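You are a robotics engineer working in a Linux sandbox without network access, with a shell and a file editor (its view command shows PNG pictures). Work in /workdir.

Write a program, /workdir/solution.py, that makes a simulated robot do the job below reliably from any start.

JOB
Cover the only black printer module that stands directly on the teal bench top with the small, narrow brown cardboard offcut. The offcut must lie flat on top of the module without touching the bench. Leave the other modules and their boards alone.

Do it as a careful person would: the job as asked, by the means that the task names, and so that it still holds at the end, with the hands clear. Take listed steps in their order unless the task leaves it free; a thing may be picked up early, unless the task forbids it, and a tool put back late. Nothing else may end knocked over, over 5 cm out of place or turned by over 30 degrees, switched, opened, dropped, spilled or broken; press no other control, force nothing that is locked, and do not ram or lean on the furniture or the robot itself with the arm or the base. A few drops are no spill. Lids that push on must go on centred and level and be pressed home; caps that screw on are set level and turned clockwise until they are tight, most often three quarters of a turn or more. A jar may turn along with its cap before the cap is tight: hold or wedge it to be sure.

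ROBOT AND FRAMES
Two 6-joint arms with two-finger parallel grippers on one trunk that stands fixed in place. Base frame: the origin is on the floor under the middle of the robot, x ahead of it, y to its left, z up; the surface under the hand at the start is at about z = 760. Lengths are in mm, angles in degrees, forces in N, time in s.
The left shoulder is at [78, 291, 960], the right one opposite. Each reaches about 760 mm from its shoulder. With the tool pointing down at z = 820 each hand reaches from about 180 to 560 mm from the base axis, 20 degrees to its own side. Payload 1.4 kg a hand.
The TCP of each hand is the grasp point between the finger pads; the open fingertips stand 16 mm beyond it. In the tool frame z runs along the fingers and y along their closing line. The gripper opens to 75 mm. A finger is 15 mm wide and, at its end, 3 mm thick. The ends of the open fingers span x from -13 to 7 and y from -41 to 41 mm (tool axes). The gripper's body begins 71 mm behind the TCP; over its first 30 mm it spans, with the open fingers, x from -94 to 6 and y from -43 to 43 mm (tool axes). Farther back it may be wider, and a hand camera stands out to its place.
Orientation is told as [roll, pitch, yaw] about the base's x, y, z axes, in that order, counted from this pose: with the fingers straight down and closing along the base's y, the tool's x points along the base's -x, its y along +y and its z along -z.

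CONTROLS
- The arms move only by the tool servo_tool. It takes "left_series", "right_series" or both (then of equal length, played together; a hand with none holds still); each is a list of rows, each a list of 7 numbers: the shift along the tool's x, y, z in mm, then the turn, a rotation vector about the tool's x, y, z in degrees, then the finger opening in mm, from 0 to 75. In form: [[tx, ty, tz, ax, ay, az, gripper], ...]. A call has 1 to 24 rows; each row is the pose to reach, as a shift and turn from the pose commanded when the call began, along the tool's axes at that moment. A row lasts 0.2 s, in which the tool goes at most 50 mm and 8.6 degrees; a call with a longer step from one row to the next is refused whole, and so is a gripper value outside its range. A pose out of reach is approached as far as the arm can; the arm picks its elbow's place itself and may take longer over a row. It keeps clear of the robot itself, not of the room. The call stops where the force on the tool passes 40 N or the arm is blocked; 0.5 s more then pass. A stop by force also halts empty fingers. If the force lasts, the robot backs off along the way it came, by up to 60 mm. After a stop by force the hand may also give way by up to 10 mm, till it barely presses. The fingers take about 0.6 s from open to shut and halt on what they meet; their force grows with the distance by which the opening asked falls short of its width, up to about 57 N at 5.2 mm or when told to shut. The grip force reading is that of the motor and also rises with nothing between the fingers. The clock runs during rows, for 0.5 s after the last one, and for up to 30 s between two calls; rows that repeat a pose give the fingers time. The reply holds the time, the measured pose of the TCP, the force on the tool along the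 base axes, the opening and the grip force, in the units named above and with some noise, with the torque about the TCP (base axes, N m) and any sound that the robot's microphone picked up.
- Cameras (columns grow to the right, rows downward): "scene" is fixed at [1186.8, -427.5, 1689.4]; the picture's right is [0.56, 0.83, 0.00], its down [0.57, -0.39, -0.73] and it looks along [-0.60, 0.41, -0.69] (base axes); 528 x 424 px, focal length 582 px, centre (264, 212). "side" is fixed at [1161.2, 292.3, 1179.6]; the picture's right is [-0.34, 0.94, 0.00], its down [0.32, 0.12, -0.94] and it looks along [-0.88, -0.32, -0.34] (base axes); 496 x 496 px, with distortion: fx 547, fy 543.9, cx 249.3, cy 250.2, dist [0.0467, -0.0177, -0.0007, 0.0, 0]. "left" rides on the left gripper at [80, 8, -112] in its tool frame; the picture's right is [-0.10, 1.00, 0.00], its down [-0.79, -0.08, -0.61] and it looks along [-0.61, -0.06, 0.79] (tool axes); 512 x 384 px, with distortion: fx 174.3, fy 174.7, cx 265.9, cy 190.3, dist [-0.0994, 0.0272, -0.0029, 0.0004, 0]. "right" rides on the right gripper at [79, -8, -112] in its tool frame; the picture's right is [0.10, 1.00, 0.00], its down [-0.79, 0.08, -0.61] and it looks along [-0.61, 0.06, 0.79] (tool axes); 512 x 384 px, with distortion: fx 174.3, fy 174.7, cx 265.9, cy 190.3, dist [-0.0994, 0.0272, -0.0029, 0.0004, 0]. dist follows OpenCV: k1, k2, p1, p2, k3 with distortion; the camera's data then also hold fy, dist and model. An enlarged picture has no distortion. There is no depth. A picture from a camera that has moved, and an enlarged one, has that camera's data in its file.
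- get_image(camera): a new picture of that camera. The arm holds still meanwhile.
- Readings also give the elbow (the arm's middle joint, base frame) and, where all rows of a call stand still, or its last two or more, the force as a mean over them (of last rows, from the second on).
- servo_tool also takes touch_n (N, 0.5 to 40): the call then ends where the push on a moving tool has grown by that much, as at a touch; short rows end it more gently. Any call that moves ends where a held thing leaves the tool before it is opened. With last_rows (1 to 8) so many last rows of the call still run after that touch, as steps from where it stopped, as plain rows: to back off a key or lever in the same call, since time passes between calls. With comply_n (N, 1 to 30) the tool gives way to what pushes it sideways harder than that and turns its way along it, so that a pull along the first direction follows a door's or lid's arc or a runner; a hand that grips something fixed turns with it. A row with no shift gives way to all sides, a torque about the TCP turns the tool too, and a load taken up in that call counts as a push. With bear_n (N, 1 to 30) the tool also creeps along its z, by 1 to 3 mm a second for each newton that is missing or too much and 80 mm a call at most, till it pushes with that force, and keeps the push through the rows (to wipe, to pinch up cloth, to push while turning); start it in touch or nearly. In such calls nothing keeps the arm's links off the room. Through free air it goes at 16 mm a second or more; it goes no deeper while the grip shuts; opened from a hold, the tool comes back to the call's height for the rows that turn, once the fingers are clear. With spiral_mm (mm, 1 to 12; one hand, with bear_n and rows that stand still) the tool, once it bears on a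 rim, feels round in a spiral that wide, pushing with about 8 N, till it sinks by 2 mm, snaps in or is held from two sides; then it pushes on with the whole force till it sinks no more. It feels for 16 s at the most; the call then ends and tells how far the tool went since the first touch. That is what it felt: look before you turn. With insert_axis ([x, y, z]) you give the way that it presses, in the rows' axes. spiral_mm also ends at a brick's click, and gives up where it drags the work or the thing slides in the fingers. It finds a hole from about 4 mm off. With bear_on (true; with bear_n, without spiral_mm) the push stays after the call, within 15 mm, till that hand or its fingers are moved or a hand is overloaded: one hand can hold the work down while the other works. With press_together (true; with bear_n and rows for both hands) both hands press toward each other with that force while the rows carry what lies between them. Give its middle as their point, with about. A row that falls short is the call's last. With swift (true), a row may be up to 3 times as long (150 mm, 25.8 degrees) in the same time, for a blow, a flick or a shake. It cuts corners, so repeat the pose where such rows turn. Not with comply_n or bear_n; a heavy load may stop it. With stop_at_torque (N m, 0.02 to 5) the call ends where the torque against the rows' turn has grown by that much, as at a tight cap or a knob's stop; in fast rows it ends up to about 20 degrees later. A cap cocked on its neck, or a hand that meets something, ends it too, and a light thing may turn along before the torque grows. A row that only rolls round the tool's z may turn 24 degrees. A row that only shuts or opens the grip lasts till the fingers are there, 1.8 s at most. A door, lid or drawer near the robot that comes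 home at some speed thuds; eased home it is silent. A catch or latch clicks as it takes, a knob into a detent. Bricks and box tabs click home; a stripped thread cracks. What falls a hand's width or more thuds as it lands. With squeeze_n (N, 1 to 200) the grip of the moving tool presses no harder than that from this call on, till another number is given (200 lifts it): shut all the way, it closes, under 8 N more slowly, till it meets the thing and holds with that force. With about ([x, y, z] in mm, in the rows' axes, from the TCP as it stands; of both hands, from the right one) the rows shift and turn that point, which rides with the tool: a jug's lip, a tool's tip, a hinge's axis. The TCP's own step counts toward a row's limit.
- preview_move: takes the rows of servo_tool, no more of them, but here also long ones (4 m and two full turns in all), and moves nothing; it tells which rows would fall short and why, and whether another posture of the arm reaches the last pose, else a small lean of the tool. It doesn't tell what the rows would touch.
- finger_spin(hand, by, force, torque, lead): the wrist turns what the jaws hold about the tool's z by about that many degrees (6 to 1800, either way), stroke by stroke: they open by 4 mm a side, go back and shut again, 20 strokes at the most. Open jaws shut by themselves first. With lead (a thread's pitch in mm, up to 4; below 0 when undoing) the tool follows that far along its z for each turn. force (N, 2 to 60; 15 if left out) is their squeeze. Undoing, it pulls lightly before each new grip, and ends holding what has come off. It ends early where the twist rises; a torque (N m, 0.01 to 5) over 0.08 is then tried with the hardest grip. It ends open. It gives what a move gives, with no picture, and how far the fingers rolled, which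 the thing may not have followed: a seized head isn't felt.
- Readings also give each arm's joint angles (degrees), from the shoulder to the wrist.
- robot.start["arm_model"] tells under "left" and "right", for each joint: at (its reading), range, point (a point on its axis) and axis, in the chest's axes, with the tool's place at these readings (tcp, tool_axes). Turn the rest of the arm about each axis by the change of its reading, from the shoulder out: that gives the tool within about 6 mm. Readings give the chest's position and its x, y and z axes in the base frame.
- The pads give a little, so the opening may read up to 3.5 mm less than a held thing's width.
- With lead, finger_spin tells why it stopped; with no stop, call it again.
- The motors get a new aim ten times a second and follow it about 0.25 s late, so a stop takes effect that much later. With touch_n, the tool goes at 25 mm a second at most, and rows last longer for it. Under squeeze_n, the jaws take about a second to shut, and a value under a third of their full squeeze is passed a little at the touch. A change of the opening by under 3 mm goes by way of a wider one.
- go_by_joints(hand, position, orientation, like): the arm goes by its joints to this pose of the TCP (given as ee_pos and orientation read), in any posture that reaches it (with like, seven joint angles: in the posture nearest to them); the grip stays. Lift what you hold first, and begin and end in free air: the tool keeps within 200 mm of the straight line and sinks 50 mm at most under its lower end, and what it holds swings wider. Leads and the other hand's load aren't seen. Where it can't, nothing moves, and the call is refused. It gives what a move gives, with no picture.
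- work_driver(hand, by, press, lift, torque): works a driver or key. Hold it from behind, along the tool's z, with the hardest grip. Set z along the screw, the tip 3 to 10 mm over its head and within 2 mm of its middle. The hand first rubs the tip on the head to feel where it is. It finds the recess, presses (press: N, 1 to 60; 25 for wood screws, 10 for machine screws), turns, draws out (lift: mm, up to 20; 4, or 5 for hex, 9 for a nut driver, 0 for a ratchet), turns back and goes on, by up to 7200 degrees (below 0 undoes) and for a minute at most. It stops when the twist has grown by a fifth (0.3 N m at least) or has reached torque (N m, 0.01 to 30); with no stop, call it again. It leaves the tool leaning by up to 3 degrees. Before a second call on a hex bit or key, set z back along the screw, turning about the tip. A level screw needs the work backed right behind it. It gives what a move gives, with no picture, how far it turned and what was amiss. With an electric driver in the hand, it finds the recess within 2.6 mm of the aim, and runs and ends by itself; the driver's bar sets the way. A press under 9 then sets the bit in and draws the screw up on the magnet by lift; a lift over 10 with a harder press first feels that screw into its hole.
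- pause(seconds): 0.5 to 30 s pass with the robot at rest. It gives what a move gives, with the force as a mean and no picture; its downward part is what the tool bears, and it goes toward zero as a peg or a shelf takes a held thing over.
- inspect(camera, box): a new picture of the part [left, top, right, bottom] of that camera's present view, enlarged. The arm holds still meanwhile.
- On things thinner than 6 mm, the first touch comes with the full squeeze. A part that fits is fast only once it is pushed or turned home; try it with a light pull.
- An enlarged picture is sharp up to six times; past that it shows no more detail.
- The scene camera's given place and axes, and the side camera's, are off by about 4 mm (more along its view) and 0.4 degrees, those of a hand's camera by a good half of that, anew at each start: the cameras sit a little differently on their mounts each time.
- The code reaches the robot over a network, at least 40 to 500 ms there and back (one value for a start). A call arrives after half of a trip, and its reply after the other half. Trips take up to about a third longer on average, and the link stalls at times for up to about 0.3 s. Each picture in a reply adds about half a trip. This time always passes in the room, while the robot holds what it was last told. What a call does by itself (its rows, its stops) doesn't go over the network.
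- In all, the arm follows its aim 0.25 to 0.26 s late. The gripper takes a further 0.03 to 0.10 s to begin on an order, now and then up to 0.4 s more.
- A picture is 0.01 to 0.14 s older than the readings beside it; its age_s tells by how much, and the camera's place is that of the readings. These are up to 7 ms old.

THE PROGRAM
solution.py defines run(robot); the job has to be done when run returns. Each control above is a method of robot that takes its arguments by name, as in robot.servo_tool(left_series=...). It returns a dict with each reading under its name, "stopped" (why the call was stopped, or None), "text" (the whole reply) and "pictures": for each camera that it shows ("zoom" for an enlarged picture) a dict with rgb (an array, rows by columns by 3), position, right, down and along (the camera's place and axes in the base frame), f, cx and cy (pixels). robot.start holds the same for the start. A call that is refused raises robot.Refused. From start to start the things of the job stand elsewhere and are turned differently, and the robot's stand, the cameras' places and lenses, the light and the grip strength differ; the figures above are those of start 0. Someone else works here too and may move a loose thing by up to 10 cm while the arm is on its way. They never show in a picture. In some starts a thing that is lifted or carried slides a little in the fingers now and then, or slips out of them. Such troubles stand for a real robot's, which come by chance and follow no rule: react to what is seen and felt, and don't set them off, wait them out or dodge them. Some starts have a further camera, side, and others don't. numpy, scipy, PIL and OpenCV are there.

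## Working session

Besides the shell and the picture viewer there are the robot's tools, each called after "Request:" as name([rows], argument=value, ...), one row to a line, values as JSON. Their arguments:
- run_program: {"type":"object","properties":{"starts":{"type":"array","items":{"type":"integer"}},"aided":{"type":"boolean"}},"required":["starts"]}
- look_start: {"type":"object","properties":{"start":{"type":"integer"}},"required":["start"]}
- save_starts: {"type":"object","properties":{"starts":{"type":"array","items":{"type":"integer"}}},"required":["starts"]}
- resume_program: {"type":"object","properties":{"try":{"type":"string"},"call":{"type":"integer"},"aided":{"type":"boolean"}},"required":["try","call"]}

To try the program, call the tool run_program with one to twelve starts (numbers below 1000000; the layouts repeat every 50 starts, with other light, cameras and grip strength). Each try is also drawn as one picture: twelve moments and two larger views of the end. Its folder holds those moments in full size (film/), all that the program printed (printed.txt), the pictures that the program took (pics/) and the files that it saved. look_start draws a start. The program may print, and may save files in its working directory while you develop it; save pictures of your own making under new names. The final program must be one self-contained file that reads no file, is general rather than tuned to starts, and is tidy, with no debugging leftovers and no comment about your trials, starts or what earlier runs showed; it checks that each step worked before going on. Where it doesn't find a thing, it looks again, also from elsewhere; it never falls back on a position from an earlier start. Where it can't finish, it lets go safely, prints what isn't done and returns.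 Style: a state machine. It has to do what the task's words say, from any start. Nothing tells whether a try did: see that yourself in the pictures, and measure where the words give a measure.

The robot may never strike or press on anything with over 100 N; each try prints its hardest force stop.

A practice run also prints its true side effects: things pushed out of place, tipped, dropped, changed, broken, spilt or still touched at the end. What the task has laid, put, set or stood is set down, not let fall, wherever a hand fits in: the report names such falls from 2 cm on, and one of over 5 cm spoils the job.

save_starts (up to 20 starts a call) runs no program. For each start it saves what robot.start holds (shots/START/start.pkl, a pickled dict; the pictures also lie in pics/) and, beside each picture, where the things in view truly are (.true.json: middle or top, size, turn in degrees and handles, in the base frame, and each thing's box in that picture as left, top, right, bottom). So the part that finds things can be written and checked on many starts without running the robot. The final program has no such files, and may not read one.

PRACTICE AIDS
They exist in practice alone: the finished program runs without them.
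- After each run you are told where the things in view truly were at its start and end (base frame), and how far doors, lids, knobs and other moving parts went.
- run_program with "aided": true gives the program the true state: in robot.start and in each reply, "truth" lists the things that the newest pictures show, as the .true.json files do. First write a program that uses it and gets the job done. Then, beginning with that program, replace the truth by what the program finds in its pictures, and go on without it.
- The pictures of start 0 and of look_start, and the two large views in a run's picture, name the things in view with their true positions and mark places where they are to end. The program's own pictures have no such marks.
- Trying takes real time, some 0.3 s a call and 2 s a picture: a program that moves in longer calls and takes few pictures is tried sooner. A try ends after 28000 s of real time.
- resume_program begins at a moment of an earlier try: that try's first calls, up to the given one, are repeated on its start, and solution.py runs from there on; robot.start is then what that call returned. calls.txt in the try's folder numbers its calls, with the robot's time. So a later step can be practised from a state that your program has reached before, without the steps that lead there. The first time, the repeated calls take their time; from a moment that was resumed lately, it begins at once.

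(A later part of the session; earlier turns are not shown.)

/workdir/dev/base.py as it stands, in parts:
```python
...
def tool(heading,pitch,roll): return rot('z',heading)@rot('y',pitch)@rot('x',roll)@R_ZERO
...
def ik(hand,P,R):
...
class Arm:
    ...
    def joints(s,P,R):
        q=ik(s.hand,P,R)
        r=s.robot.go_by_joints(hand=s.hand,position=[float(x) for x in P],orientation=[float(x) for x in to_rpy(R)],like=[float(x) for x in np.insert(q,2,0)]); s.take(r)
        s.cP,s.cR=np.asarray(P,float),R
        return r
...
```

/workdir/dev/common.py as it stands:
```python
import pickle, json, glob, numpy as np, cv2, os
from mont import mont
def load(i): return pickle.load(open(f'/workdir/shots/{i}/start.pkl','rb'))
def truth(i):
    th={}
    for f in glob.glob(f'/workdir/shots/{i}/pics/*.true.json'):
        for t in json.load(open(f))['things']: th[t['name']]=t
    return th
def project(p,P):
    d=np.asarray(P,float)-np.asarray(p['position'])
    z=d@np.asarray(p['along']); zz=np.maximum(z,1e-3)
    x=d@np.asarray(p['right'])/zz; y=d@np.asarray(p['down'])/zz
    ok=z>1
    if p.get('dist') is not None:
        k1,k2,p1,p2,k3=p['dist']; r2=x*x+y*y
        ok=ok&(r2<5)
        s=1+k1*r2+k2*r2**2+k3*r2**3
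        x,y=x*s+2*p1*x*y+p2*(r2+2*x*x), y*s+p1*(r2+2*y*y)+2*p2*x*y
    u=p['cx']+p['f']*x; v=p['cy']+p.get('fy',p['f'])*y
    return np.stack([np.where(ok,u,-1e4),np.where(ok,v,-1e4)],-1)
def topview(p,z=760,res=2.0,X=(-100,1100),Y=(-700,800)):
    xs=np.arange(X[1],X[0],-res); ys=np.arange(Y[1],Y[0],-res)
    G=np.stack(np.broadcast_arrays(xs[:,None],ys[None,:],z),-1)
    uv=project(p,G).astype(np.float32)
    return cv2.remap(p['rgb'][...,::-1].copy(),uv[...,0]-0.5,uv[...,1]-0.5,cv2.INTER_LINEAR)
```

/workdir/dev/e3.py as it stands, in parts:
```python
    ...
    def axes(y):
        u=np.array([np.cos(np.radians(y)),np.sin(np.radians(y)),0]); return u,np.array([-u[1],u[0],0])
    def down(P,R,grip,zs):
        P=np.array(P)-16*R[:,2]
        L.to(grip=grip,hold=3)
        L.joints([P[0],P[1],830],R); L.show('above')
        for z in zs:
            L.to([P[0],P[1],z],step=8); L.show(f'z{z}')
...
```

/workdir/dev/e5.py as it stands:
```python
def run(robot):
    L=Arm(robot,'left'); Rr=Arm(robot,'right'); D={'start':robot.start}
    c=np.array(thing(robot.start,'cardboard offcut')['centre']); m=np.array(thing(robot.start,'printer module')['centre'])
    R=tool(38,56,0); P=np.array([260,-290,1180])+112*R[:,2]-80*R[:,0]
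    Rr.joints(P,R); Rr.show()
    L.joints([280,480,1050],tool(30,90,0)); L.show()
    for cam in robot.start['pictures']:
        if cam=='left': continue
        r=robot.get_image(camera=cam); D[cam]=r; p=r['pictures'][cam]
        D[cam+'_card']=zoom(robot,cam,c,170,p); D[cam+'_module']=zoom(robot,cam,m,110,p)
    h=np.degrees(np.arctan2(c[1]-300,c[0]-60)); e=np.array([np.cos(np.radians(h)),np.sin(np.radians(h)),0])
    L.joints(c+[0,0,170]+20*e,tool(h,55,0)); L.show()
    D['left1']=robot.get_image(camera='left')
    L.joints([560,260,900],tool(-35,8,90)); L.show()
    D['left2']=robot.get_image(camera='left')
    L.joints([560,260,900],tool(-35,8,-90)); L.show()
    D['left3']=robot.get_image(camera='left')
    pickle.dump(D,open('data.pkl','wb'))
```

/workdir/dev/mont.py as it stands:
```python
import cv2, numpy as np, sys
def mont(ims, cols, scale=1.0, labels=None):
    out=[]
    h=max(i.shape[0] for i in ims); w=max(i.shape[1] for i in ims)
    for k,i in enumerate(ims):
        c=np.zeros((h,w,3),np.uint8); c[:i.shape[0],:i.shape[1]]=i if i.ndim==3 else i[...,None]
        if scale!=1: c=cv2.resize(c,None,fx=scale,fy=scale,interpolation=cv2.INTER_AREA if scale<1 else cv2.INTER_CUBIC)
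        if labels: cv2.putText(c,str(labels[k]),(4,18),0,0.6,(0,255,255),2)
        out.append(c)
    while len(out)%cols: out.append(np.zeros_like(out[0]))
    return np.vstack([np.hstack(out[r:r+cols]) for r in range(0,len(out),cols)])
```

View /workdir/dev/m.png

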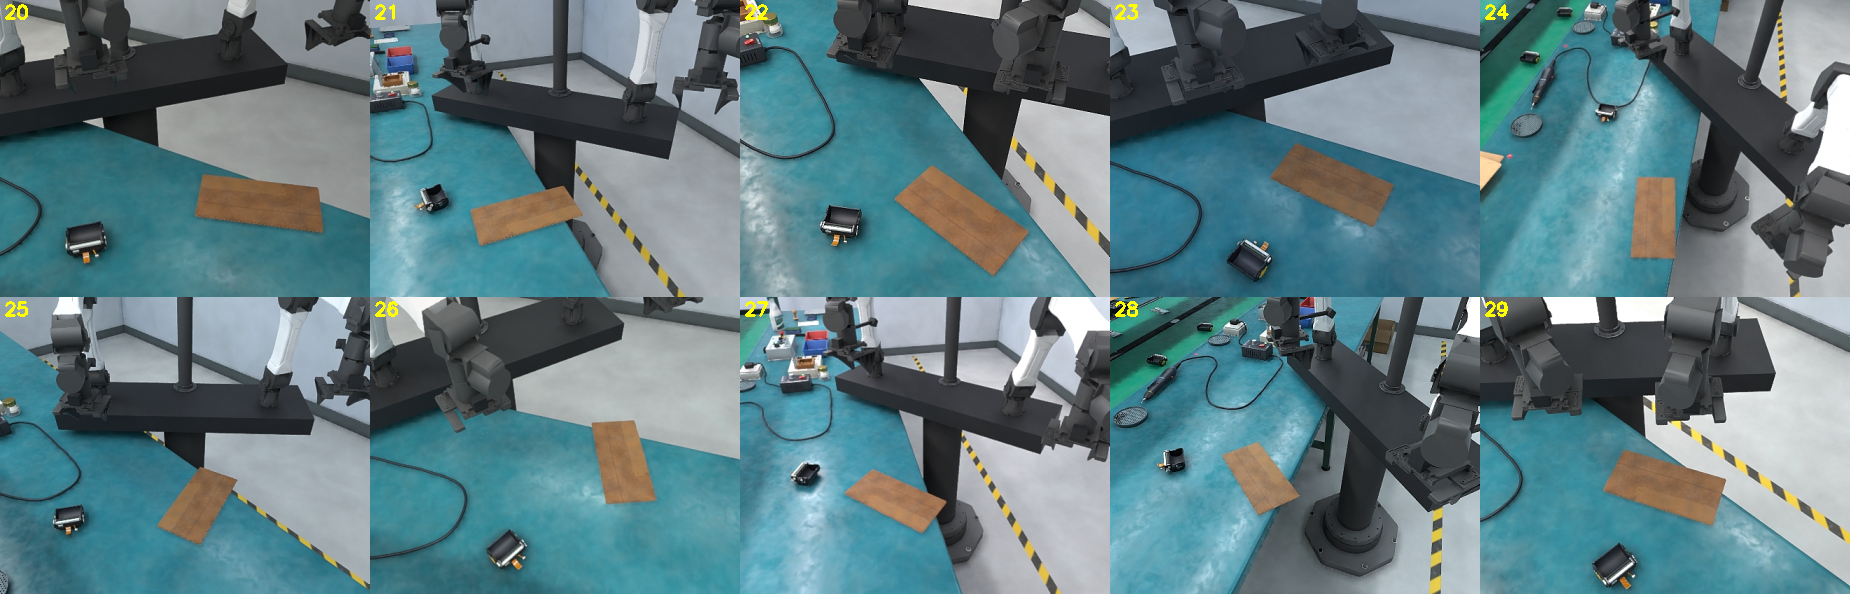

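```bash
cd /workdir/dev; sed -i 's/L.joints(\[280,480,1050\],tool(30,90,0))/L.joints([300,470,1000],tool(35,75,0))/' e5.py; python3 -c "
from base import *
from common import truth
print(ik('left',[280,480,1050],tool(30,90,0)),ik('left',[300,470,1000],tool(35,75,0)),ik('left',[560,260,900],tool(-35,8,90)),ik('left',[560,260,900],tool(-35,8,-90)))
for i in [1, 2, 5, 7, 11, 12, 18, 19, 24, 28]:
    c=np.array(truth(i)['cardboard offcut']['centre'])
    h=np.degrees(np.arctan2(c[1]-300,c[0]-60)); e=np.array([np.cos(np.radians(h)),np.sin(np.radians(h)),0])
    print(i,ik('left',c+[0,0,170]+20*e,tool(h,55,0)))
"
```

```text
[-38.   14.7  71.8  93.5  90.   -8. ] [-35.3   0.6  98.7  65.7  89.9  -0.3] [ -3.1  36.6 136.2 -72.7  52.3 -96.2] [-13.1  42.5 120.3 -60.9  42.6  81.2]
1 [12.9 59.5 30.8 54.8 90.  -0. ]
2 [40.6 24.6 89.9 30.5 90.  -0. ]
5 [25.1 24.6 89.9 30.5 90.  -0. ]
7 None
11 [23.6 27.8 85.2 32.  90.  -0. ]
12 None
18 None
19 [ 6.  53.2 42.5 49.2 90.  -0. ]
24 [ 9.3 27.  86.4 31.6 90.  -0. ]
28 [24.  27.8 85.1 32.  90.  -0. ]
```

```bash
cd /workdir/dev; python3 - <<'E'
s=open('e5.py').read()
s=s.replace("L.joints(c+[0,0,170]+20*e,tool(h,55,0))","L.joints(np.array([60,300,900])+e*min(560,np.hypot(c[0]-60,c[1]-300)+20),tool(h,55,0))")
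open('e5.py','w').write(s)
E
cat base.py e5.py > ../solution.py
```

```text
(no output)
```

Request:
run_program(starts=[1,2,5,7,12,18,24,28], aided=true)

```text
start 1: the program ran to its end; ended at 12 s after 17 calls; force stops 0; side effects: none; picture: runs/010_start1/film.png
truly, at the start (base frame, mm): cardboard offcut middle [620.0, 172.0, 761.0], turned 110.0 degrees; printer module middle [581.0, -198.0, 776.0], turned -82.0 degrees; small module board middle [591.0, -197.0, 761.0], turned -82.0 degrees; screwdriver cord middle [402.0, -456.0, 766.0]
truly, at the end (base frame, mm): cardboard offcut middle [620.0, 172.0, 761.0], turned 110.0 degrees; printer module middle [581.0, -198.0, 776.0], turned -82.0 degrees; small module board middle [591.0, -197.0, 761.0], turned -82.0 degrees; screwdriver cord middle [402.0, -456.0, 766.0]
 r t 1.1 P [ 361.7 -210.8 1136.4] lag [ 0.1 -0.2  4.5] [ 0.2 -1.  -0.3] F [-2.7  1.  -3. ] q [ 12.1  -2.6  73.6  76.6  76.  -21.7] op 75.1 0.0  []
 l t 2.7 P [301.2 471.2 999.1] lag [ 1.2  1.2 -0.9] [0.  0.1 0.2] F [2.3 1.  0.8] q [-35.3   1.1  98.5  65.6  90.1  -0.1] op 74.8 0.0  []
 l t 7.3 P [604.5 171.  902. ] lag [-1.4 -4.2  2. ] [ 0.  -0.3 -0.6] F [-8.8  1.1 -1.1] q [13.3 44.5 64.8 35.4 89.9 -0.2] op 74.8 0.1  []
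 l t 9.4 P [561.3 259.6 894.6] lag [ 1.3 -0.4 -5.4] [-0.4  0.9 -0.1] F [ 2.6 -0.1 -1.8] q [ -3.1  37.4 135.7 -72.3  52.2 -95.9] op 74.8 0.1  []
 l t 11.8 P [559.5 258.8 904.1] lag [-0.5 -1.2  4.1] [ 0.5 -1.   0.1] F [-3.8 -1.8  1.8] q [-12.9  41.9 120.7 -61.5  42.9  80.9] op 74.8 0.0  []

start 2: the program ran to its end; ended at 14 s after 17 calls; force stops 0; side effects: none; picture: runs/010_start2/film.png
truly, at the start (base frame, mm): cardboard offcut middle [409.0, 1.0, 761.0], turned 110.0 degrees; printer module middle [472.0, -221.0, 776.0], turned -89.0 degrees; small module board middle [483.0, -221.0, 761.0], turned -89.0 degrees; screwdriver cord middle [332.0, -527.0, 766.0]
truly, at the end (base frame, mm): cardboard offcut middle [409.0, 1.0, 761.0], turned 110.0 degrees; printer module middle [472.0, -221.0, 776.0], turned -89.0 degrees; small module board middle [483.0, -221.0, 761.0], turned -89.0 degrees
 r t 1.3 P [ 363.4 -211.6 1130.4] lag [ 1.8 -1.  -1.5] [-0.1 -0.1 -0.6] F [1.1 0.4 2.5] q [ 11.8  -2.   74.1  76.6  76.1 -21.8] op 75.0 0.1  []
 l t 2.5 P [298.5 469.1 995.4] lag [-1.5 -0.9 -4.6] [-0.3  1.  -0.1] F [-2.8 -2.6 -3.6] q [-35.2   1.1  99.2  65.7  90.2  -0.4] op 74.9 0.1  []
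 l t 8.7 P [422.7 -12.5 903.4] lag [-1.5 -0.5  3.4] [-0.4 -0.2  0.1] F [-5.8  4.3 -0.1] q [40.7 25.6 95.1 23.9 89.9  0.2] op 74.9 0.2  []
 l t 10.7 P [562.6 260.7 905.8] lag [2.6 0.7 5.8] [ 0.  -0.6  0.3] F [ 0.3 -1.5 -0.3] q [ -3.   36.1 135.8 -72.5  52.7 -96.2] op 74.9 0.0  []
 l t 13.3 P [559.8 258.7 902.6] lag [-0.2 -1.3  2.6] [ 0.4 -0.5 -0. ] F [-5.4 -2.3  3.9] q [-12.8  42.  120.5 -61.1  42.8  80.9] op 74.9 0.0  []

start 5: the program ran to its end; ended at 8 s after 17 calls; force stops 0; side effects: none; picture: runs/010_start5/film.png
truly, at the start (base frame, mm): cardboard offcut middle [476.0, 105.0, 761.0], turned -177.0 degrees; printer module middle [637.0, -253.0, 776.0], turned -146.0 degrees; screwdriver cord middle [332.0, -527.0, 766.0]
truly, at the end (base frame, mm): cardboard offcut middle [476.0, 105.0, 761.0], turned -177.0 degrees; printer module middle [637.0, -253.0, 776.0], turned -146.0 degrees
 r t 1.2 P [ 360.6 -209.9 1130.9] lag [-1.   0.7 -1. ] [ 0.1  0.2 -0.1] F [-4.1  0.7 -6.6] q [ 12.1  -2.2  74.2  76.9  75.8 -21.8] op 74.9 0.0  []
 l t 2.2 P [ 301.6  471.3 1003.9] lag [1.6 1.3 3.9] [ 0.4 -0.3 -0.1] F [-0.2 -0.2  0.6] q [-35.2   0.7  97.8  66.   90.1  -0.4] op 75.1 0.1  []
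 l t 4.8 P [492.6  96.3 904.1] lag [-1.5 -0.2  4.1] [-0.1 -0.4 -0.3] F [-5.8  1.5 -1. ] q [25.2 25.4 95.2 24.  90.  -0.2] op 75.1 0.2  []
 l t 6.3 P [562.8 260.  906. ] lag [2.8 0.  6. ] [ 0.1 -0.8  0.1] F [ 1.2 -0.7  3.3] q [ -3.   36.1 135.7 -72.5  52.4 -96.2] op 75.1 0.0  []
 l t 8.3 P [559.2 258.9 903.3] lag [-0.8 -1.1  3.3] [ 0.4 -0.6 -0. ] F [-2.2 -0.9  1.9] q [-12.9  41.9 120.7 -61.1  42.7  80.9] op 75.1 0.1  []

start 7: the program ran to its end; ended at 14 s after 17 calls; force stops 0; side effects: none; picture: runs/010_start7/film.png
truly, at the start (base frame, mm): cardboard offcut middle [696.0, 142.0, 761.0], turned -172.0 degrees; printer module middle [749.0, -178.0, 776.0], turned -106.0 degrees; screwdriver cord middle [438.0, -491.0, 766.0]
truly, at the end (base frame, mm): cardboard offcut middle [696.0, 142.0, 761.0], turned -172.0 degrees; printer module middle [749.0, -178.0, 776.0], turned -106.0 degrees
 r t 1.2 P [ 361.7 -211.3 1129.8] lag [ 0.1 -0.7 -2.1] [-0.2  0.1 -0.3] F [2.6 0.4 2.6] q [ 12.   -2.1  74.3  76.8  76.1 -21.9] op 75.1 0.1  []
 l t 2.9 P [301.8 471.8 999.3] lag [ 1.8  1.8 -0.7] [0.1 0.1 0.2] F [4.3 2.5 1.9] q [-35.3   1.3  98.2  65.6  90.1  -0.1] op 75.0 0.2  []
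 l t 8.5 P [600.4 159.5 901.7] lag [-3.1 -5.5  1.7] [-0.3 -0.1 -0.6] F [-2.5 -0.6 -0.1] q [14.5 44.4 65.  35.4 89.7  0. ] op 75.0 0.1  []
 l t 10.7 P [561.1 260.9 893.7] lag [ 1.1  0.9 -6.3] [-0.1  1.1  0.6] F [ 3.4 -0.2 -1.4] q [ -3.   37.3 135.9 -72.2  53.1 -96. ] op 75.0 0.0  []
 l t 13.2 P [560.2 258.7 902.9] lag [ 0.2 -1.3  2.9] [ 0.2 -0.5  0.2] F [-2.8 -1.9  3.7] q [-12.8  42.  120.6 -61.3  43.   81.2] op 75.0 0.0  []

start 12: the program ran to its end; ended at 17 s after 17 calls; force stops 0; side effects: none; picture: runs/010_start12/film.png
truly, at the start (base frame, mm): cardboard offcut middle [692.0, 214.0, 761.0], turned 35.0 degrees; printer module middle [725.0, -255.0, 776.0], turned -146.0 degrees; screwdriver cord middle [438.0, -491.0, 766.0]
truly, at the end (base frame, mm): cardboard offcut middle [692.0, 214.0, 761.0], turned 35.0 degrees; printer module middle [725.0, -255.0, 776.0], turned -146.0 degrees
 r t 1.2 P [ 364.  -209.1 1136.6] lag [2.4 1.5 4.7] [ 0.3 -1.4 -0.1] F [-3.4  1.2 -3.6] q [ 12.2  -2.5  73.6  76.   76.  -21.7] op 75.0 0.1  []
 l t 2.7 P [ 300.   469.9 1000.9] lag [ 0.  -0.1  0.9] [ 0.1  0.5 -0.5] F [2.1 1.7 3.2] q [-35.1   1.   98.1  66.3  90.3  -0.7] op 75.1 0.0  []
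 l t 10.9 P [613.3 218.8 902.9] lag [-1.6 -5.7  2.9] [ 0.1 -0.2 -0.5] F [-4.4 -0.3 -0.6] q [ 8.4 44.6 64.5 35.7 90.1  0.1] op 75.1 0.0  []
 l t 13.6 P [561.1 259.6 894.5] lag [ 1.1 -0.4 -5.5] [-0.1  0.8  0.1] F [ 4.2 -1.3 -5.4] q [ -3.   37.3 135.8 -72.1  52.5 -96.1] op 75.1 0.0  []
 l t 16.4 P [559.4 258.8 903.1] lag [-0.6 -1.2  3.1] [ 0.5 -0.7  0.2] F [-4.4 -2.   3.6] q [-12.8  41.9 120.8 -61.4  43.   80.9] op 75.1 0.1  []

start 18: the program ran to its end; ended at 11 s after 17 calls; force stops 0; side effects: none; picture: runs/010_start18/film.png
truly, at the start (base frame, mm): cardboard offcut middle [630.0, 87.0, 761.0], turned -153.0 degrees; printer module middle [624.0, -191.0, 776.0], turned 179.0 degrees; screwdriver cord middle [367.0, -491.0, 766.0]
truly, at the end (base frame, mm): cardboard offcut middle [630.0, 87.0, 761.0], turned -153.0 degrees; printer module middle [624.0, -191.0, 776.0], turned 179.0 degrees
 r t 1.2 P [ 362.9 -209.3 1138.3] lag [1.3 1.3 6.4] [ 0.5 -1.8  0.1] F [-1.6  1.7  1.1] q [ 12.1  -2.8  73.6  76.1  75.7 -21.9] op 75.2 0.0  []
 l t 2.3 P [300.7 470.9 999.6] lag [ 0.7  0.9 -0.4] [ 0.3  0.6 -0.4] F [4.1 2.5 3.1] q [-35.    1.2  98.2  65.9  90.5  -0.6] op 75.0 0.1  []
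 l t 6.6 P [581.9 101.1 903.7] lag [-2.7 -2.9  3.7] [-0.1 -0.2 -0.8] F [-10.6   3.1  -1.5] q [20.8 44.4 64.7 35.8 89.7 -0.4] op 75.0 0.2  []
 l t 8.7 P [560.8 260.2 894.6] lag [ 0.8  0.2 -5.4] [0.  1.1 0.2] F [ 3.7 -0.3 -4.2] q [ -3.   37.1 135.8 -71.7  52.6 -96.3] op 75.0 0.1  []
 l t 10.9 P [559.8 258.9 902.7] lag [-0.2 -1.1  2.7] [ 0.2 -0.5  0.3] F [-2.  -2.3  3.9] q [-12.9  42.  120.7 -61.4  43.   81.2] op 75.0 0.1  []

start 24: the program ran to its end; ended at 10 s after 17 calls; force stops 0; side effects: none; picture: runs/010_start24/film.png
truly, at the start (base frame, mm): cardboard offcut middle [524.0, 224.0, 761.0], turned -124.0 degrees; printer module middle [464.0, -225.0, 776.0], turned -46.0 degrees; small module board middle [472.0, -218.0, 761.0], turned -46.0 degrees; screwdriver cord middle [332.0, -456.0, 766.0]
truly, at the end (base frame, mm): cardboard offcut middle [524.0, 224.0, 761.0], turned -124.0 degrees; printer module middle [464.0, -225.0, 776.0], turned -46.0 degrees; small module board middle [472.0, -218.0, 761.0], turned -46.0 degrees
 r t 1.1 P [ 362.4 -210.9 1130.5] lag [ 0.8 -0.3 -1.4] [-0.3  0.1 -0.2] F [-0.1  0.6  1.2] q [ 12.1  -1.9  73.8  77.   76.2 -21.9] op 75.0 0.0  []
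 l t 2.3 P [ 300.1  470.5 1000.2] lag [0.1 0.5 0.2] [ 0.2  0.2 -0.1] F [2.7 1.7 1.9] q [-35.3   0.7  98.5  65.8  90.1  -0.4] op 74.8 0.0  []
 l t 5.5 P [541.6 218.2 903.4] lag [-2.1 -2.6  3.4] [-0.3 -0.2 -0.2] F [-5.7  1.3  0.7] q [ 9.6 27.8 91.7 25.3 89.9  0.3] op 74.8 0.0  []
 l t 7.2 P [562.7 260.2 906.7] lag [2.7 0.2 6.7] [-0.  -0.9  0.3] F [ 2.3 -0.7  2.1] q [ -3.   36.1 135.9 -72.8  52.8 -96.1] op 74.8 0.0  []
 l t 9.3 P [559.1 258.5 904.1] lag [-0.9 -1.5  4.1] [ 0.3 -0.8  0.1] F [-3.2 -1.7  1.7] q [-12.8  41.9 120.9 -61.6  42.9  81.2] op 74.8 0.2  []

start 28: the program ran to its end; ended at 17 s after 17 calls; force stops 0; side effects: none; picture: runs/010_start28/film.png
truly, at the start (base frame, mm): cardboard offcut middle [493.0, 107.0, 761.0], turned -84.0 degrees; printer module middle [716.0, -39.0, 776.0], turned -96.0 degrees
truly, at the end (base frame, mm): cardboard offcut middle [493.0, 107.0, 761.0], turned -84.0 degrees; printer module middle [716.0, -39.0, 776.0], turned -96.0 degrees; small module board middle [726.0, -40.0, 761.0], turned -96.0 degrees; screwdriver cord middle [402.0, -456.0, 766.0]
 r t 1.4 P [ 361.1 -210.8 1128.4] lag [-0.5 -0.2 -3.5] [-0.4  0.6 -0.3] F [-3.4  0.5 -7. ] q [ 12.2  -2.   74.3  77.   76.3 -21.7] op 75.0 0.1  []
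 l t 2.8 P [299.  472.5 998.6] lag [-1.   2.5 -1.4] [0.1 0.8 0. ] F [3.8 3.6 2.7] q [-35.6   1.3  98.3  66.   90.3  -0.7] op 74.7 0.0  []
 l t 10.8 P [510.   96.5 905.1] lag [-1.3 -2.4  5.1] [-0.  -0.6 -0.6] F [-0.3 -0.1  1.2] q [24.4 28.6 90.3 25.5 90.  -0.3] op 74.7 0.1  []
 l t 13.2 P [563.  259.8 905.8] lag [ 3.  -0.2  5.8] [-0.1 -0.4  0.4] F [ 1.8 -0.3  1.5] q [ -2.9  36.  135.7 -72.1  52.8 -95.9] op 74.7 0.1  []
 l t 16.1 P [559.5 258.4 902.5] lag [-0.5 -1.6  2.5] [ 0.3 -0.6  0.1] F [-3.3 -2.  -0.3] q [-12.8  42.  120.7 -61.4  42.9  81. ] op 74.7 0.1  []
```

```bash
cd /workdir/dev; python3 -c "
from common import *
ims=[];lab=[]
for f in sorted(glob.glob('../runs/*/data.pkl')):
    D=pickle.load(open(f,'rb')); ims.append(D['right']['pictures']['right']['rgb'][...,::-1]); lab.append(f.split('/')[2])
for k in ['right_card','right_module','scene_card','scene_module','left1','left2','left3']:
    ims.append(list(D[k]['pictures'].values())[0]['rgb'][...,::-1]); lab.append(k)
cv2.imwrite('m.png',mont(ims,5,0.72,lab))"
```

```text
(no output)
```

View /workdir/dev/m.png

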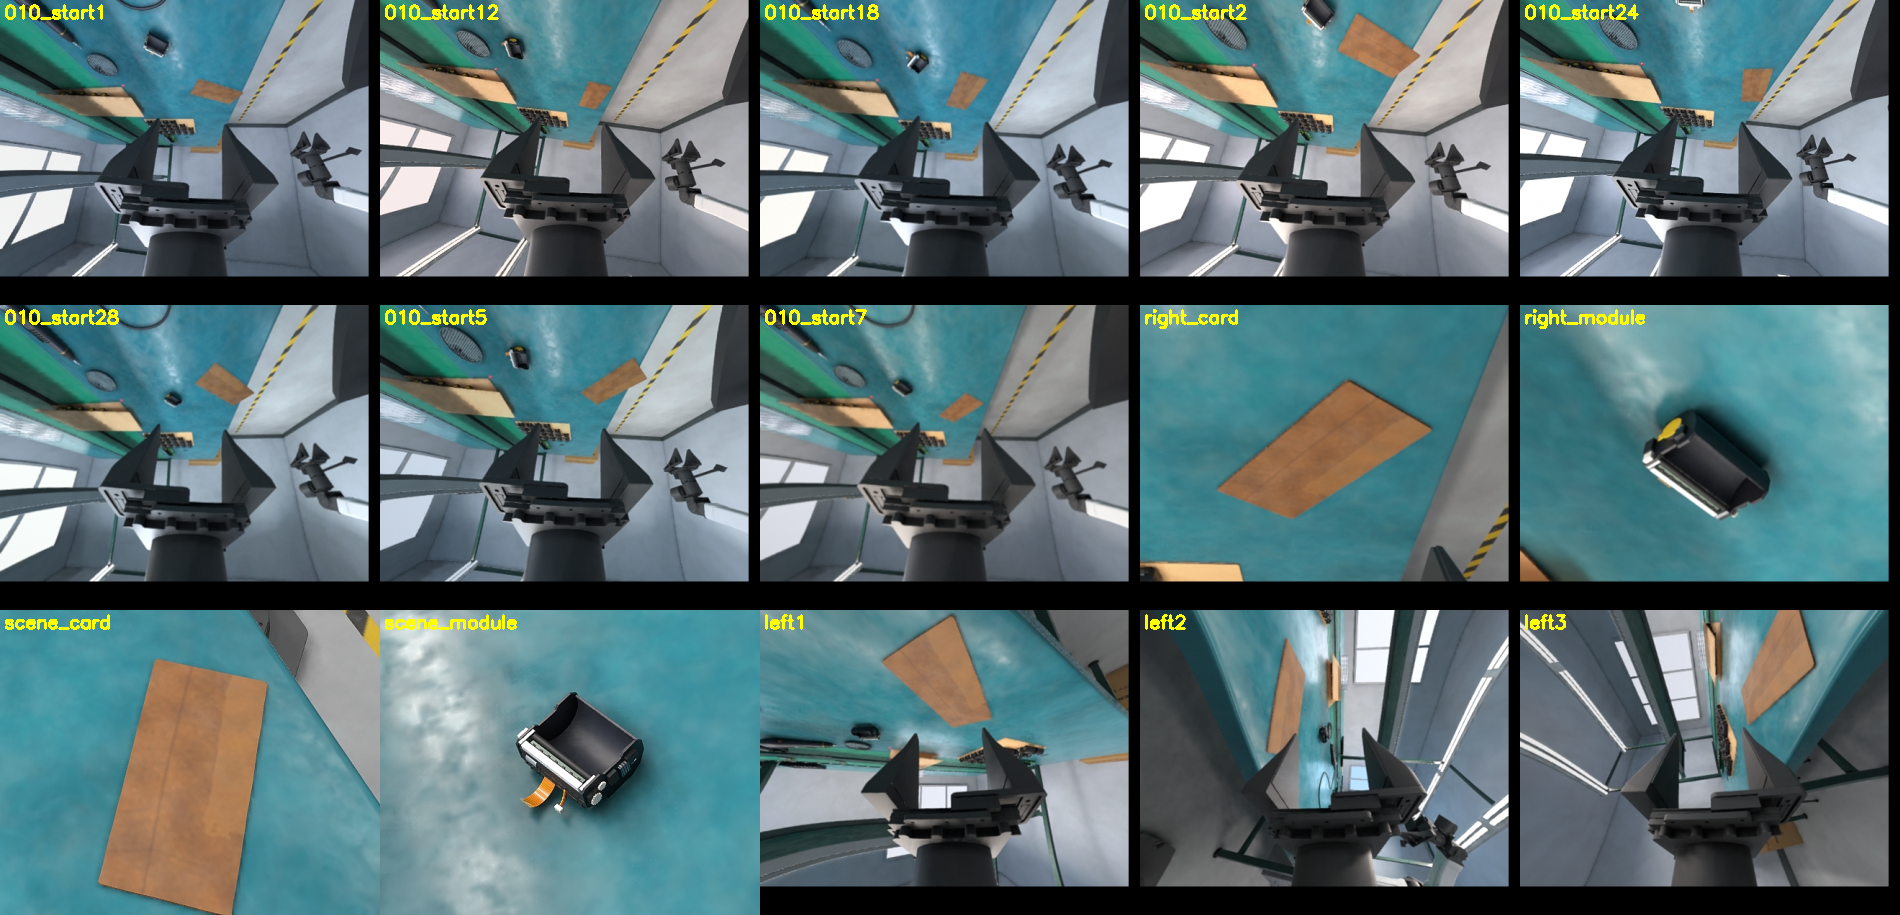

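```bash
cd /workdir/dev
cat > p0_head.py <<'E'
"""Cover the lone printer module with the cardboard offcut.

The offcut is wider than the jaws open, so the left hand first pushes it until
one end overhangs the bench edge, pinches that end with the tool level, carries
it over the module and lays it down. The right hand's camera, parked above the
bench, and the fixed cameras measure every step.
Lengths are in mm, angles in degrees, places in the base frame.
"""
from dataclasses import dataclass

import cv2
import numpy as np
from scipy.optimize import least_squares
from scipy.spatial.transform import Rotation

BENCH_Z = 760.0
CARD_HALF = np.array([130.0, 62.5, 1.5])
MODULE_HALF = np.array([35.5, 28.0, 16.0])
MODULE_TOP = BENCH_Z + 2 * MODULE_HALF[2]
UP = np.array([0.0, 0.0, 1.0])


class Failure(Exception):
    """The job cannot be carried on."""


E
cat > p1_geom.py <<'E'
# ---------------------------------------------------------------- geometry

def turn(axis, degrees):
    """Rotation matrices about a base axis, for a number or an array of angles."""
    angle = np.radians(np.asarray(degrees, float))
    k = "xyz".index(axis)
    i, j = (k + 1) % 3, (k + 2) % 3
    matrix = np.zeros(angle.shape + (3, 3))
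    matrix[..., k, k] = 1
    matrix[..., i, i] = matrix[..., j, j] = np.cos(angle)
    matrix[..., j, i] = np.sin(angle)
    matrix[..., i, j] = -np.sin(angle)
    return matrix


def from_vector(degrees):
    return Rotation.from_rotvec(degrees, degrees=True).as_matrix()


def to_vector(matrix):
    return Rotation.from_matrix(matrix).as_rotvec(degrees=True)


def rotate(matrix, vector):
    return (matrix @ np.asarray(vector, float)[..., None])[..., 0]


def direction(heading):
    return turn("z", heading)[..., 0]


def heading_of(vector):
    return np.degrees(np.arctan2(vector[..., 1], vector[..., 0]))


def flat_length(vector):
    return np.hypot(vector[..., 0], vector[..., 1])


def wrap(angle, period=360.0):
    return (angle + period / 2) % period - period / 2


def at_height(point, z):
    point = np.array(point, float)
    point[..., 2] = z
    return point


def combinations(*values):
    return [grid.ravel() for grid in np.meshgrid(*values, indexing="ij")]


@dataclass
class Pose:
    """A place and three axes (the columns); both may hold whole arrays of them."""
    point: np.ndarray
    axes: np.ndarray

    def __matmul__(self, other):
        return Pose(self.to_base(other.point), self.axes @ other.axes)

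    def __getitem__(self, index):
        return Pose(self.point[index], self.axes[index])

    def inverse(self):
        back = np.swapaxes(self.axes, -1, -2)
        return Pose(-rotate(back, self.point), back)

    def to_base(self, local):
        return self.point + rotate(self.axes, local)

    def to_local(self, point):
        return self.inverse().to_base(point)

    def shifted(self, shift):
        return Pose(self.point + shift, self.axes)

    def nudged(self, change):
        """Shifted by change[:3] and turned about its own place by change[3:]."""
        return Pose(self.point + change[:3], from_vector(change[3:]) @ self.axes)

    @property
    def yaw(self):
        return heading_of(self.axes[..., 0])

    @property
    def tilt(self):
        return np.degrees(np.arccos(np.clip(self.axes[..., 2, 2], -1, 1)))


def lying(point, yaw):
    """The pose of the offcut flat on the bench."""
    return Pose(at_height(point, BENCH_Z + CARD_HALF[2]), turn("z", yaw))


def box_corners(half):
    """The top corners of a box, anticlockwise, then the bottom ones."""
    return np.array([[x, y, z] for z in (1, -1)
                     for x, y in ((1, 1), (-1, 1), (-1, -1), (1, -1))]) * half


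def card_gap(card, point):
    """How far a point lies outside the offcut's outline (negative inside)."""
    excess = np.abs(card.to_local(point)[..., :2]) - CARD_HALF[:2]
    return flat_length(np.maximum(excess, 0)) + np.minimum(excess.max(axis=-1), 0)


@dataclass
class Edge:
    """The bench's edge: the heading of its inward normal and its offset."""
    heading: float
    offset: float

    def inside(self, point):
        return point @ direction(self.heading) - self.offset

    def along(self, point):
        return point @ direction(self.heading + 90)

    def place(self, along, inside):
        frame = np.stack(np.broadcast_arrays(self.offset + inside, along, BENCH_Z), -1)
        return rotate(turn("z", self.heading), frame)


E
cat > p2_vision.py <<'E'
# ------------------------------------------------------------------ vision

class View:
    """One picture, its colour classes and its camera, corrected by `fix`."""

    def __init__(self, camera, picture, fix):
        self.camera, self.fix = camera, fix
        self.rgb = np.ascontiguousarray(picture["rgb"], np.uint8)
        self.size = np.array(self.rgb.shape[1::-1])
        self.told = Pose(np.array(picture["position"], float), Rotation.from_matrix(
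            np.transpose([picture["right"], picture["down"], picture["along"]])).as_matrix())
        self.focal = np.array([picture["f"], picture.get("fy", picture["f"])], float)
        self.centre = np.array([picture["cx"], picture["cy"]], float) - 0.5
        dist = picture.get("dist")
        self.dist = np.zeros(5) if dist is None else np.array(dist, float)
        smooth = cv2.GaussianBlur(self.rgb.astype(np.float32) / 255, (0, 0), 0.7)
        hue, colour, self.value = np.moveaxis(cv2.cvtColor(smooth, cv2.COLOR_RGB2HSV), -1, 0)
        self.teal = (hue > 170) & (hue < 215) & (colour > 0.24) & (self.value > 0.12)
        self.brown = (hue > 8) & (hue < 44) & (colour > 0.17) & (self.value > 0.14)
        level = np.median(self.value[self.teal]) if self.teal.any() else 0.55
        shadow = self.teal & (colour > 0.5) & (self.value > 0.25 * level)
        self.black = (self.value < 0.42 * level) & ~shadow
        self.dull = (self.value < 0.7 * level) & (colour < 0.3)
        self.pale = (self.value > level) & (colour <= 0.3)

    @property
    def pose(self):
        return self.told.nudged(self.fix)

    def pixels(self, points):
        local = (points - self.pose.point) @ self.pose.axes
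        x, y = np.moveaxis(local[..., :2] / np.maximum(local[..., 2:], 1e-3), -1, 0)
        k1, k2, p1, p2, k3 = self.dist
        r2 = np.minimum(x * x + y * y, 4.0)
        gain = 1 + r2 * (k1 + r2 * (k2 + r2 * k3))
        plane = np.stack([x * gain + 2 * p1 * x * y + p2 * (r2 + 2 * x * x),
                          y * gain + 2 * p2 * x * y + p1 * (r2 + 2 * y * y)], -1)
        return np.clip(plane * self.focal + self.centre, -1e4, 1e4)

    def rays(self, pixels):
        """Unit rays through pixels, in the camera's own axes."""
        if not len(pixels):
            return np.zeros((0, 3))
        plane = ((np.asarray(pixels, float) - self.centre) / self.focal).reshape(-1, 1, 2)
        plane = cv2.undistortPointsIter(plane, np.eye(3), self.dist, None, None,
                                        (cv2.TERM_CRITERIA_COUNT, 30, 0))[:, 0]
        rays = np.column_stack([plane, np.ones(len(plane))])
        return rays / np.linalg.norm(rays, axis=1, keepdims=True)

    def sample(self, mask, points):
        """The mask's value at the picture of each point; 0 out of view."""
        pixels = self.pixels(points).astype(np.float32)
        return cv2.remap(mask.astype(np.float32), pixels, None, cv2.INTER_LINEAR)

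    def scale(self, point):
        """Pixels per mm at a point."""
        return self.focal[0] / np.linalg.norm(point - self.pose.point)

    def painted(self, points):
        """The mask of the points' convex hull in the picture."""
        mask = np.zeros(self.rgb.shape[:2], np.uint8)
        cv2.fillConvexPoly(mask, cv2.convexHull(np.round(self.pixels(points)).astype(np.int32)), 1)
        return mask.astype(bool)

    def outline(self, mask, hidden, count=160):
        """Rays along a mask's border, save where it meets `hidden` or the frame."""
        contours, _ = cv2.findContours(mask.astype(np.uint8), cv2.RETR_EXTERNAL, cv2.CHAIN_APPROX_NONE)
        pixels = np.concatenate([c[:, 0] for c in contours] + [np.zeros((0, 2), int)])
        keep = np.all((pixels > 1) & (pixels < self.size - 2), axis=1) & ~hidden[pixels[:, 1], pixels[:, 0]]
        pixels = pixels[keep]
        return self.rays(pixels[::max(1, len(pixels) // count)])


def morph(mask, operation, radius):
    size = 2 * max(1, int(round(radius))) + 1
    kernel = cv2.getStructuringElement(cv2.MORPH_ELLIPSE, (size, size))
    return cv2.morphologyEx(mask.astype(np.uint8), operation, kernel).astype(bool)


def blobs_in(mask, region, share):
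    """The connected parts of a mask that have at least that share in a region."""
    count, labels = cv2.connectedComponents(mask.astype(np.uint8))
    area = np.bincount(labels.ravel(), minlength=count)
    common = np.bincount(labels[region], minlength=count)
    keep = common >= share * area
    keep[0] = False
    return keep[labels]


def on_plane(pose, rays, z):
    """Where a camera's rays meet a level plane."""
    rays = rays @ pose.axes.T
    return pose.point + rays * ((z - pose.point[2]) / np.minimum(rays[:, 2], -1e-3))[:, None]


def level_grid(centre, yaw, half, step, z):
    x, y = np.meshgrid(np.arange(-half, half + 1, step), np.arange(-half, half + 1, step))
    return at_height(np.stack([x, y, 0 * x], -1) @ turn("z", yaw).T + centre, z)


def search_card(views, centre, half, z=BENCH_Z + 3):
    """The level pose at which a brown rectangle of the offcut's size fits best."""
    step = 5
    grid = level_grid(centre, 0, half + 170, step, z)
    brown = np.mean([view.sample(view.brown, grid) for view in views], axis=0)
    teal = np.mean([view.sample(view.teal, grid) for view in views], axis=0)
    offsets = level_grid(np.zeros(3), 0, 185, step, 0)
    within = np.abs(grid - centre)[..., :2].max(axis=-1) <= half
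    best = (0.12, None)
    for yaw in range(0, 180, 5):
        gap = card_gap(Pose(np.zeros(3), turn("z", yaw)), offsets)
        body, rim = np.float32(gap < 0), np.float32((gap > 12) & (gap < 38))
        score = (cv2.filter2D(brown - 0.7 * teal, -1, body / body.sum())
                 - 2.0 * cv2.filter2D(brown, -1, rim / rim.sum())) * within
        index = np.unravel_index(score.argmax(), score.shape)
        if score[index] > best[0]:
            best = (score[index], Pose(grid[index] - CARD_HALF[2] * UP, turn("z", yaw)))
    return best[1]


def card_outline(view, card, slack):
    """Rays along the unhidden border of the brown patch where the offcut should be."""
    scale = view.scale(card.point)
    region = morph(view.painted(card.to_base(box_corners(CARD_HALF))), cv2.MORPH_DILATE, min(slack * scale, 40))
    mask = morph(view.brown, cv2.MORPH_OPEN, 1.5 * scale)
    hidden = morph((view.dull | view.black) & ~morph(mask, cv2.MORPH_DILATE, 3 * scale), cv2.MORPH_OPEN, 1.5 * scale)
    return view.outline(blobs_in(mask, region, 0.6), morph(hidden, cv2.MORPH_DILATE, 5 * scale + 1))


def outline_errors(camera, rays, card):
    """How far (mm) each ray passes outside the offcut's silhouette."""
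    corners = (card.to_base(box_corners(CARD_HALF)) - camera.point).reshape(2, 4, 3)
    normals = np.cross(corners, np.roll(corners, -1, axis=1))
    normals /= np.linalg.norm(normals, axis=-1, keepdims=True)
    sight = card.point - camera.point
    normals *= -np.sign(normals @ sight)[..., None]
    outside = (normals @ camera.axes @ rays.T).min(axis=0).max(axis=0)
    return outside * np.linalg.norm(sight)


def robust_fit(errors, start, spread, widths):
    """Least squares that shrugs off outliers; `spread` is how well `start` is known."""
    def residuals(values, width):
        error = errors(values) / width
        return np.concatenate([0.4 * np.sign(error) * np.sqrt(np.log1p(error ** 2)), (values - start) / spread])

    values = np.array(start, float)
    for width in widths:
        result = least_squares(residuals, values, args=(width,), x_scale=spread, max_nfev=25, ftol=1e-4)
        values = result.x
    return values, np.sqrt(np.diag(np.linalg.inv(result.jac.T @ result.jac)))


def fit_card(views, guess, spread):
    """The offcut's pose near a guess, or None if the pictures do not pin it down."""
    slack = 1.5 * spread[:3].max()
    seen = [(view.pose, card_outline(view, guess, slack)) for view in views]
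    seen = [(camera, rays) for camera, rays in seen if len(rays) >= 25]
    if not seen:
        return None

    def errors(change):
        card = guess.nudged(change)
        return np.concatenate([outline_errors(camera, rays, card) for camera, rays in seen])

    change, doubt = robust_fit(errors, np.zeros(6), spread, (12.0, 4.0, 1.5))
    error = errors(change)
    fits = np.mean(np.abs(error) < 3) > 0.55 and np.mean(error > 6) < 0.08
    return guess.nudged(change) if fits and doubt[:3].max() < 3 and doubt[3:].max() < 1.5 else None


def module_candidates(views, centre, half):
    """Places of black lumps of the module's size with teal bench all round, best first."""
    step = 4
    grid = level_grid(centre, 0, half + 100, step, BENCH_Z + MODULE_HALF[2])
    radius = flat_length(level_grid(np.zeros(3), 0, 100, step, 0))
    core, rim = np.float32(radius < 30), np.float32((radius > 62) & (radius < 92))
    within = np.abs(grid - centre)[..., :2].max(axis=-1) <= half
    found = []
    for view in views:
        black = view.sample(view.black, grid)
        score = (cv2.filter2D(black, -1, core / core.sum()) - 2.5 * cv2.filter2D(black, -1, rim / rim.sum()))
        bench = cv2.filter2D(view.sample(view.teal, grid), -1, rim / rim.sum())
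        score = score * np.minimum(bench / 0.7, 1) * (bench > 0.3) * within
        for _ in range(3):
            index = np.unravel_index(score.argmax(), score.shape)
            if score[index] > 0.2:
                found.append((score[index], grid[index]))
            score = score * (flat_length(grid - grid[index]) > 70)
    return [point for _, point in sorted(found, key=lambda item: -item[0])]


def module_sighting(view, guess):
    """The ray to the middle of a whole, free-standing module near a guess, or None."""
    scale = view.scale(guess)
    body = morph(morph(view.black, cv2.MORPH_CLOSE, 1.5 * scale), cv2.MORPH_OPEN, 6 * scale)
    count, labels, stats, middles = cv2.connectedComponentsWithStats(body.astype(np.uint8))
    offset = np.linalg.norm(middles - view.pixels(guess), axis=1) / scale
    offset[(stats[:, cv2.CC_STAT_AREA] < 700 * scale ** 2) | (np.arange(count) == 0)] = np.inf
    if offset.min() > 60:
        return None
    core = labels == offset.argmin()
    near = morph(core, cv2.MORPH_DILATE, 22 * scale)
    solid = morph(~view.teal & ~view.brown | view.black, cv2.MORPH_CLOSE, 1.5 * scale)
    return core, near, solid


E
cat p0_head.py p1_geom.py p2_vision.py > sol.py; cat > t1.py <<'E'
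from sol import *
import common, glob, pickle, time
from mont import mont
np.set_printoptions(precision=1,suppress=True,linewidth=200)
ims=[]
for f in sorted(glob.glob('../runs/010*/data.pkl')):
    D=pickle.load(open(f,'rb')); T={t['name']:t for t in D['start']['truth']}
    c=T['cardboard offcut']; true=lying(c['centre'],c['yaw'])
    V=lambda cam,k=None: View(cam,list(D[k or cam]['pictures'].values())[0],np.zeros(6))
    t0=time.time(); g=search_card([V('scene')],np.array([550.,0,760]),450); t1=time.time()
    out=[f.split('/')[2][4:],'search',(g.point-true.point)[:2],wrap(g.yaw-true.yaw,180).round(1)]
    for cam,k in [('scene','scene_card'),('side','side_card'),('right','right_card'),('left','left1'),('left','left2'),('left','left3')]:
        v=V(cam,k); rays=card_outline(v,true,40)
        if len(rays)<25: out+=[k,None]; continue
        sp=np.array([4,4,4,.4,.4,.4]) if cam in('scene','side') else np.array([10,10,10,4,4,4.])
        e=lambda x: outline_errors(v.told.nudged(x),rays,true)
        x,d=robust_fit(e,np.zeros(6),sp,(30,10,4,1.5))
        s=f'\n    {k:11s} {x} med {np.median(e(x)):.2f} mad {np.median(np.abs(e(x))):.2f} n {len(rays)}'
        if cam=='left':
            tcp=np.array(D[k]['left_ee_pos']) if 'left_ee_pos' in D[k] else v.told.to_base(np.array([0,0,0.]))+v.told.axes@(np.array([[-0.1,1,0],[-.79,-.08,-.61],[-.61,-.06,.79]])@np.array([-80,-8,112]))
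            s+=f' tcp err {v.told.nudged(x).to_base(v.told.to_local(tcp))-tcp}'
        out+=[s]
    print(*out)
    for cam in ['scene','right','side']:
        v=V(cam,cam+'_module'); im=v.rgb[...,::-1].copy(); m=im.copy(); m[v.black]=(0,0,255); m[v.pale]=(255,255,0); m[v.brown]=(0,255,255); m[v.teal&~v.black]=(80,80,80)
        ims+= [cv2.resize(im,(240,200)),cv2.resize(m,(240,200))]
cv2.imwrite('m.png',mont(ims,6,1))
E
python3 t1.py
```

```text
start1 search [0. 3.] 0.0 
    scene_card  [ 4.7  1.2  1.6 -0.3  0.1 -0.1] med -0.45 mad 0.45 n 167 
    side_card   [ 2.7 -4.3 -0.6  0.1  0.1 -0.4] med -0.39 mad 0.41 n 198 
    right_card  [-13.3  -1.7  -4.7   2.4  -0.6  -2.1] med -0.16 mad 0.27 n 180 
    left1       [-3.5  1.9  0.8  1.  -1.8 -2.9] med -0.01 mad 0.25 n 183 tcp err [-4.1 -3.6  4. ] 
    left2       [-2.3  0.8  6.6  1.1 -1.6 -1.4] med 0.00 mad 0.29 n 199 tcp err [-4.8  0.2  5.3] 
    left3       [-4.4  1.3  1.1  2.  -2.  -0.8] med -0.02 mad 0.27 n 160 tcp err [-4.2 -0.6  6. ]
start12 search [-2.  6.] 0.0 
    scene_card  [-0.2 -1.9  1.1 -0.1  0.  -0.1] med -0.63 mad 0.63 n 186 
    side_card   [ 5.9 -0.1 -1.1 -0.3  0.1  0. ] med -0.32 mad 0.32 n 184 
    right_card  [-7.9 -3.2  3.2 -0.6 -5.6  1.5] med -0.07 mad 0.22 n 202 
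    left1       [-3.6  3.9  0.6 -1.4  1.6  1. ] med -0.03 mad 0.29 n 206 tcp err [-4.5  5.  -2.3] 
    left2       [ -0.1   8.2 -11.7  -2.5   1.4  -0.1] med -0.04 mad 0.32 n 205 tcp err [-0.8  7.2 -7.1] 
    left3       [-4.   2.7  5.4 -2.   1.8 -0.5] med -0.05 mad 0.35 n 310 tcp err [-4.3  1.3  1. ]
start18 search [-5.  8.] -2.0 
    scene_card  [ 4.4  2.6  5.2 -0.3 -0.1  0.2] med -0.53 mad 0.53 n 172 
    side_card   [ 5.7 -2.8 -0.5 -0.3  0.4 -0.1] med -0.37 mad 0.38 n 194 
    right_card  [-0.9 -5.6  4.7 -2.   1.9  0.1] med -0.08 mad 0.22 n 161 
    left1       [-8.6 -1.8  3.2 -2.  -2.2  1.1] med -0.03 mad 0.32 n 189 tcp err [-5.9 -0.8  9.7] 
    left2       [ -6.7  13.9 -10.4  -4.6  -2.    0.1] med -0.17 mad 0.51 n 178 tcp err [-5.9 12.5  1.6] 
    left3       [-5.6  5.7  1.  -3.2 -1.9  0.6] med -0.06 mad 0.35 n 266 tcp err [-5.5  6.8  5.5]
start2 search [6. 9.] 0.0 
    scene_card  [ 5.3  2.5  1.4 -0.3  0.3 -0. ] med -0.89 mad 0.89 n 178 
    side_card   [ 2.3  3.1 -3.9  0.2  0.1 -0. ] med -0.65 mad 0.65 n 176 
    right_card  [-7.2  0.4  0.7 -1.7 -3.2  0.5] med -0.07 mad 0.20 n 170 
    left1       [-4.7  5.   2.4  0.9  0.2  0.3] med -0.03 mad 0.25 n 160 tcp err [-4.4  6.1  0.7] 
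    left2       [ 4.8 15.4 -3.2 -1.7  1.9  1.4] med -0.26 mad 0.54 n 126 tcp err [ 7.3 15.9 -1.1] left3 None
start24 search [ 6. -4.] -1.0 
    scene_card  [-0.9  3.3  3.3  0.2  0.3 -0.2] med -0.28 mad 0.29 n 172 
    side_card   [-1.7 -4.1 -2.8  0.1 -0.   0.1] med -0.49 mad 0.49 n 203 
    right_card  [-5.2 -4.5  4.8  1.3 -4.8  2.9] med -0.07 mad 0.22 n 185 
    left1       [-2.4  0.2 -0.   2.   0.8 -1.7] med -0.01 mad 0.23 n 198 tcp err [-3.9 -2.  -2.7] 
    left2       [ 4.9 -3.9 -5.4  0.9  0.9  0.3] med -0.02 mad 0.21 n 214 tcp err [ 5.2 -3.3 -8. ] 
    left3       [ 6.2 -1.9 -5.3  0.1 -0.  -0.4] med 0.03 mad 0.17 n 172 tcp err [ 6.2 -2.9 -5.2]
start28 search [  7. -12.] -1.0 
    scene_card  [-1.8  6.   0.4  0.4  0.3 -0.1] med -0.27 mad 0.31 n 195 
    side_card   [ 1.4  2.  -2.1 -0.1  0.3 -0.3] med -0.40 mad 0.49 n 189 
    right_card  [-7.6 -5.6  2.3  1.3  1.8 -1.3] med -0.09 mad 0.20 n 161 
    left1       [-9.4  2.7  4.2 -3.3 -1.1  1. ] med -0.05 mad 0.21 n 173 tcp err [-7.5  2.4 10. ] 
    left2       [-6.8  9.1  0.8 -2.4  0.3  0.2] med -0.06 mad 0.41 n 176 tcp err [-6.4  8.4  6. ] 
    left3       [ 0.7 -2.5  0.4 -1.4 -0.3  1.2] med -0.00 mad 0.16 n 198 tcp err [0.7 0.4 1. ]
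start5 search [-6.  5.] -3.0 
    scene_card  [ 3.3 -3.9  1.7  0.  -0.3  0.2] med -0.66 mad 0.66 n 176 
    side_card   [ 4.8  2.3 -1.5  0.1 -0.2  0.2] med -0.38 mad 0.43 n 163 
    right_card  [ -1.1 -11.6   0.2  -0.6  -0.5   1.1] med -0.09 mad 0.22 n 189 
    left1       [-5.7 -4.2  0.9 -2.1  0.1  1.4] med -0.00 mad 0.22 n 299 tcp err [-4.2 -3.   2.9] 
    left2       [-0.3  3.2 -2.7 -1.2  1.5 -0.4] med -0.08 mad 0.42 n 147 tcp err [-1.7  2.4 -1. ] 
    left3       [ 0.1 -0.4 -0.2 -0.7 -0.1  0.3] med -0.00 mad 0.17 n 185 tcp err [0.1 0.3 0.1]
start7 search [ 4. -2.] -3.0 
    scene_card  [-0.1  1.7  1.3  0.2  0.1  0.7] med -0.08 mad 0.36 n 189 
    side_card   [ 1.4 -4.1 -2.5  0.1 -0.1  0.1] med -0.47 mad 0.47 n 182 
    right_card  [ -0.9 -10.4   0.3   0.3   1.5   0.8] med -0.10 mad 0.21 n 199 
    left1       [-0.9  3.2  0.7 -1.8  0.9  0.7] med -0.03 mad 0.34 n 196 tcp err [-1.   3.4  0. ] 
    left2       [-2.6  8.3 -4.2 -2.5  0.8 -0.6] med -0.07 mad 0.42 n 308 tcp err [-4.4  6.9  0.9] 
    left3       [-7.2  7.4  0.5 -1.8  0.1 -0.9] med -0.11 mad 0.35 n 162 tcp err [-7.2  5.   0.1]
```

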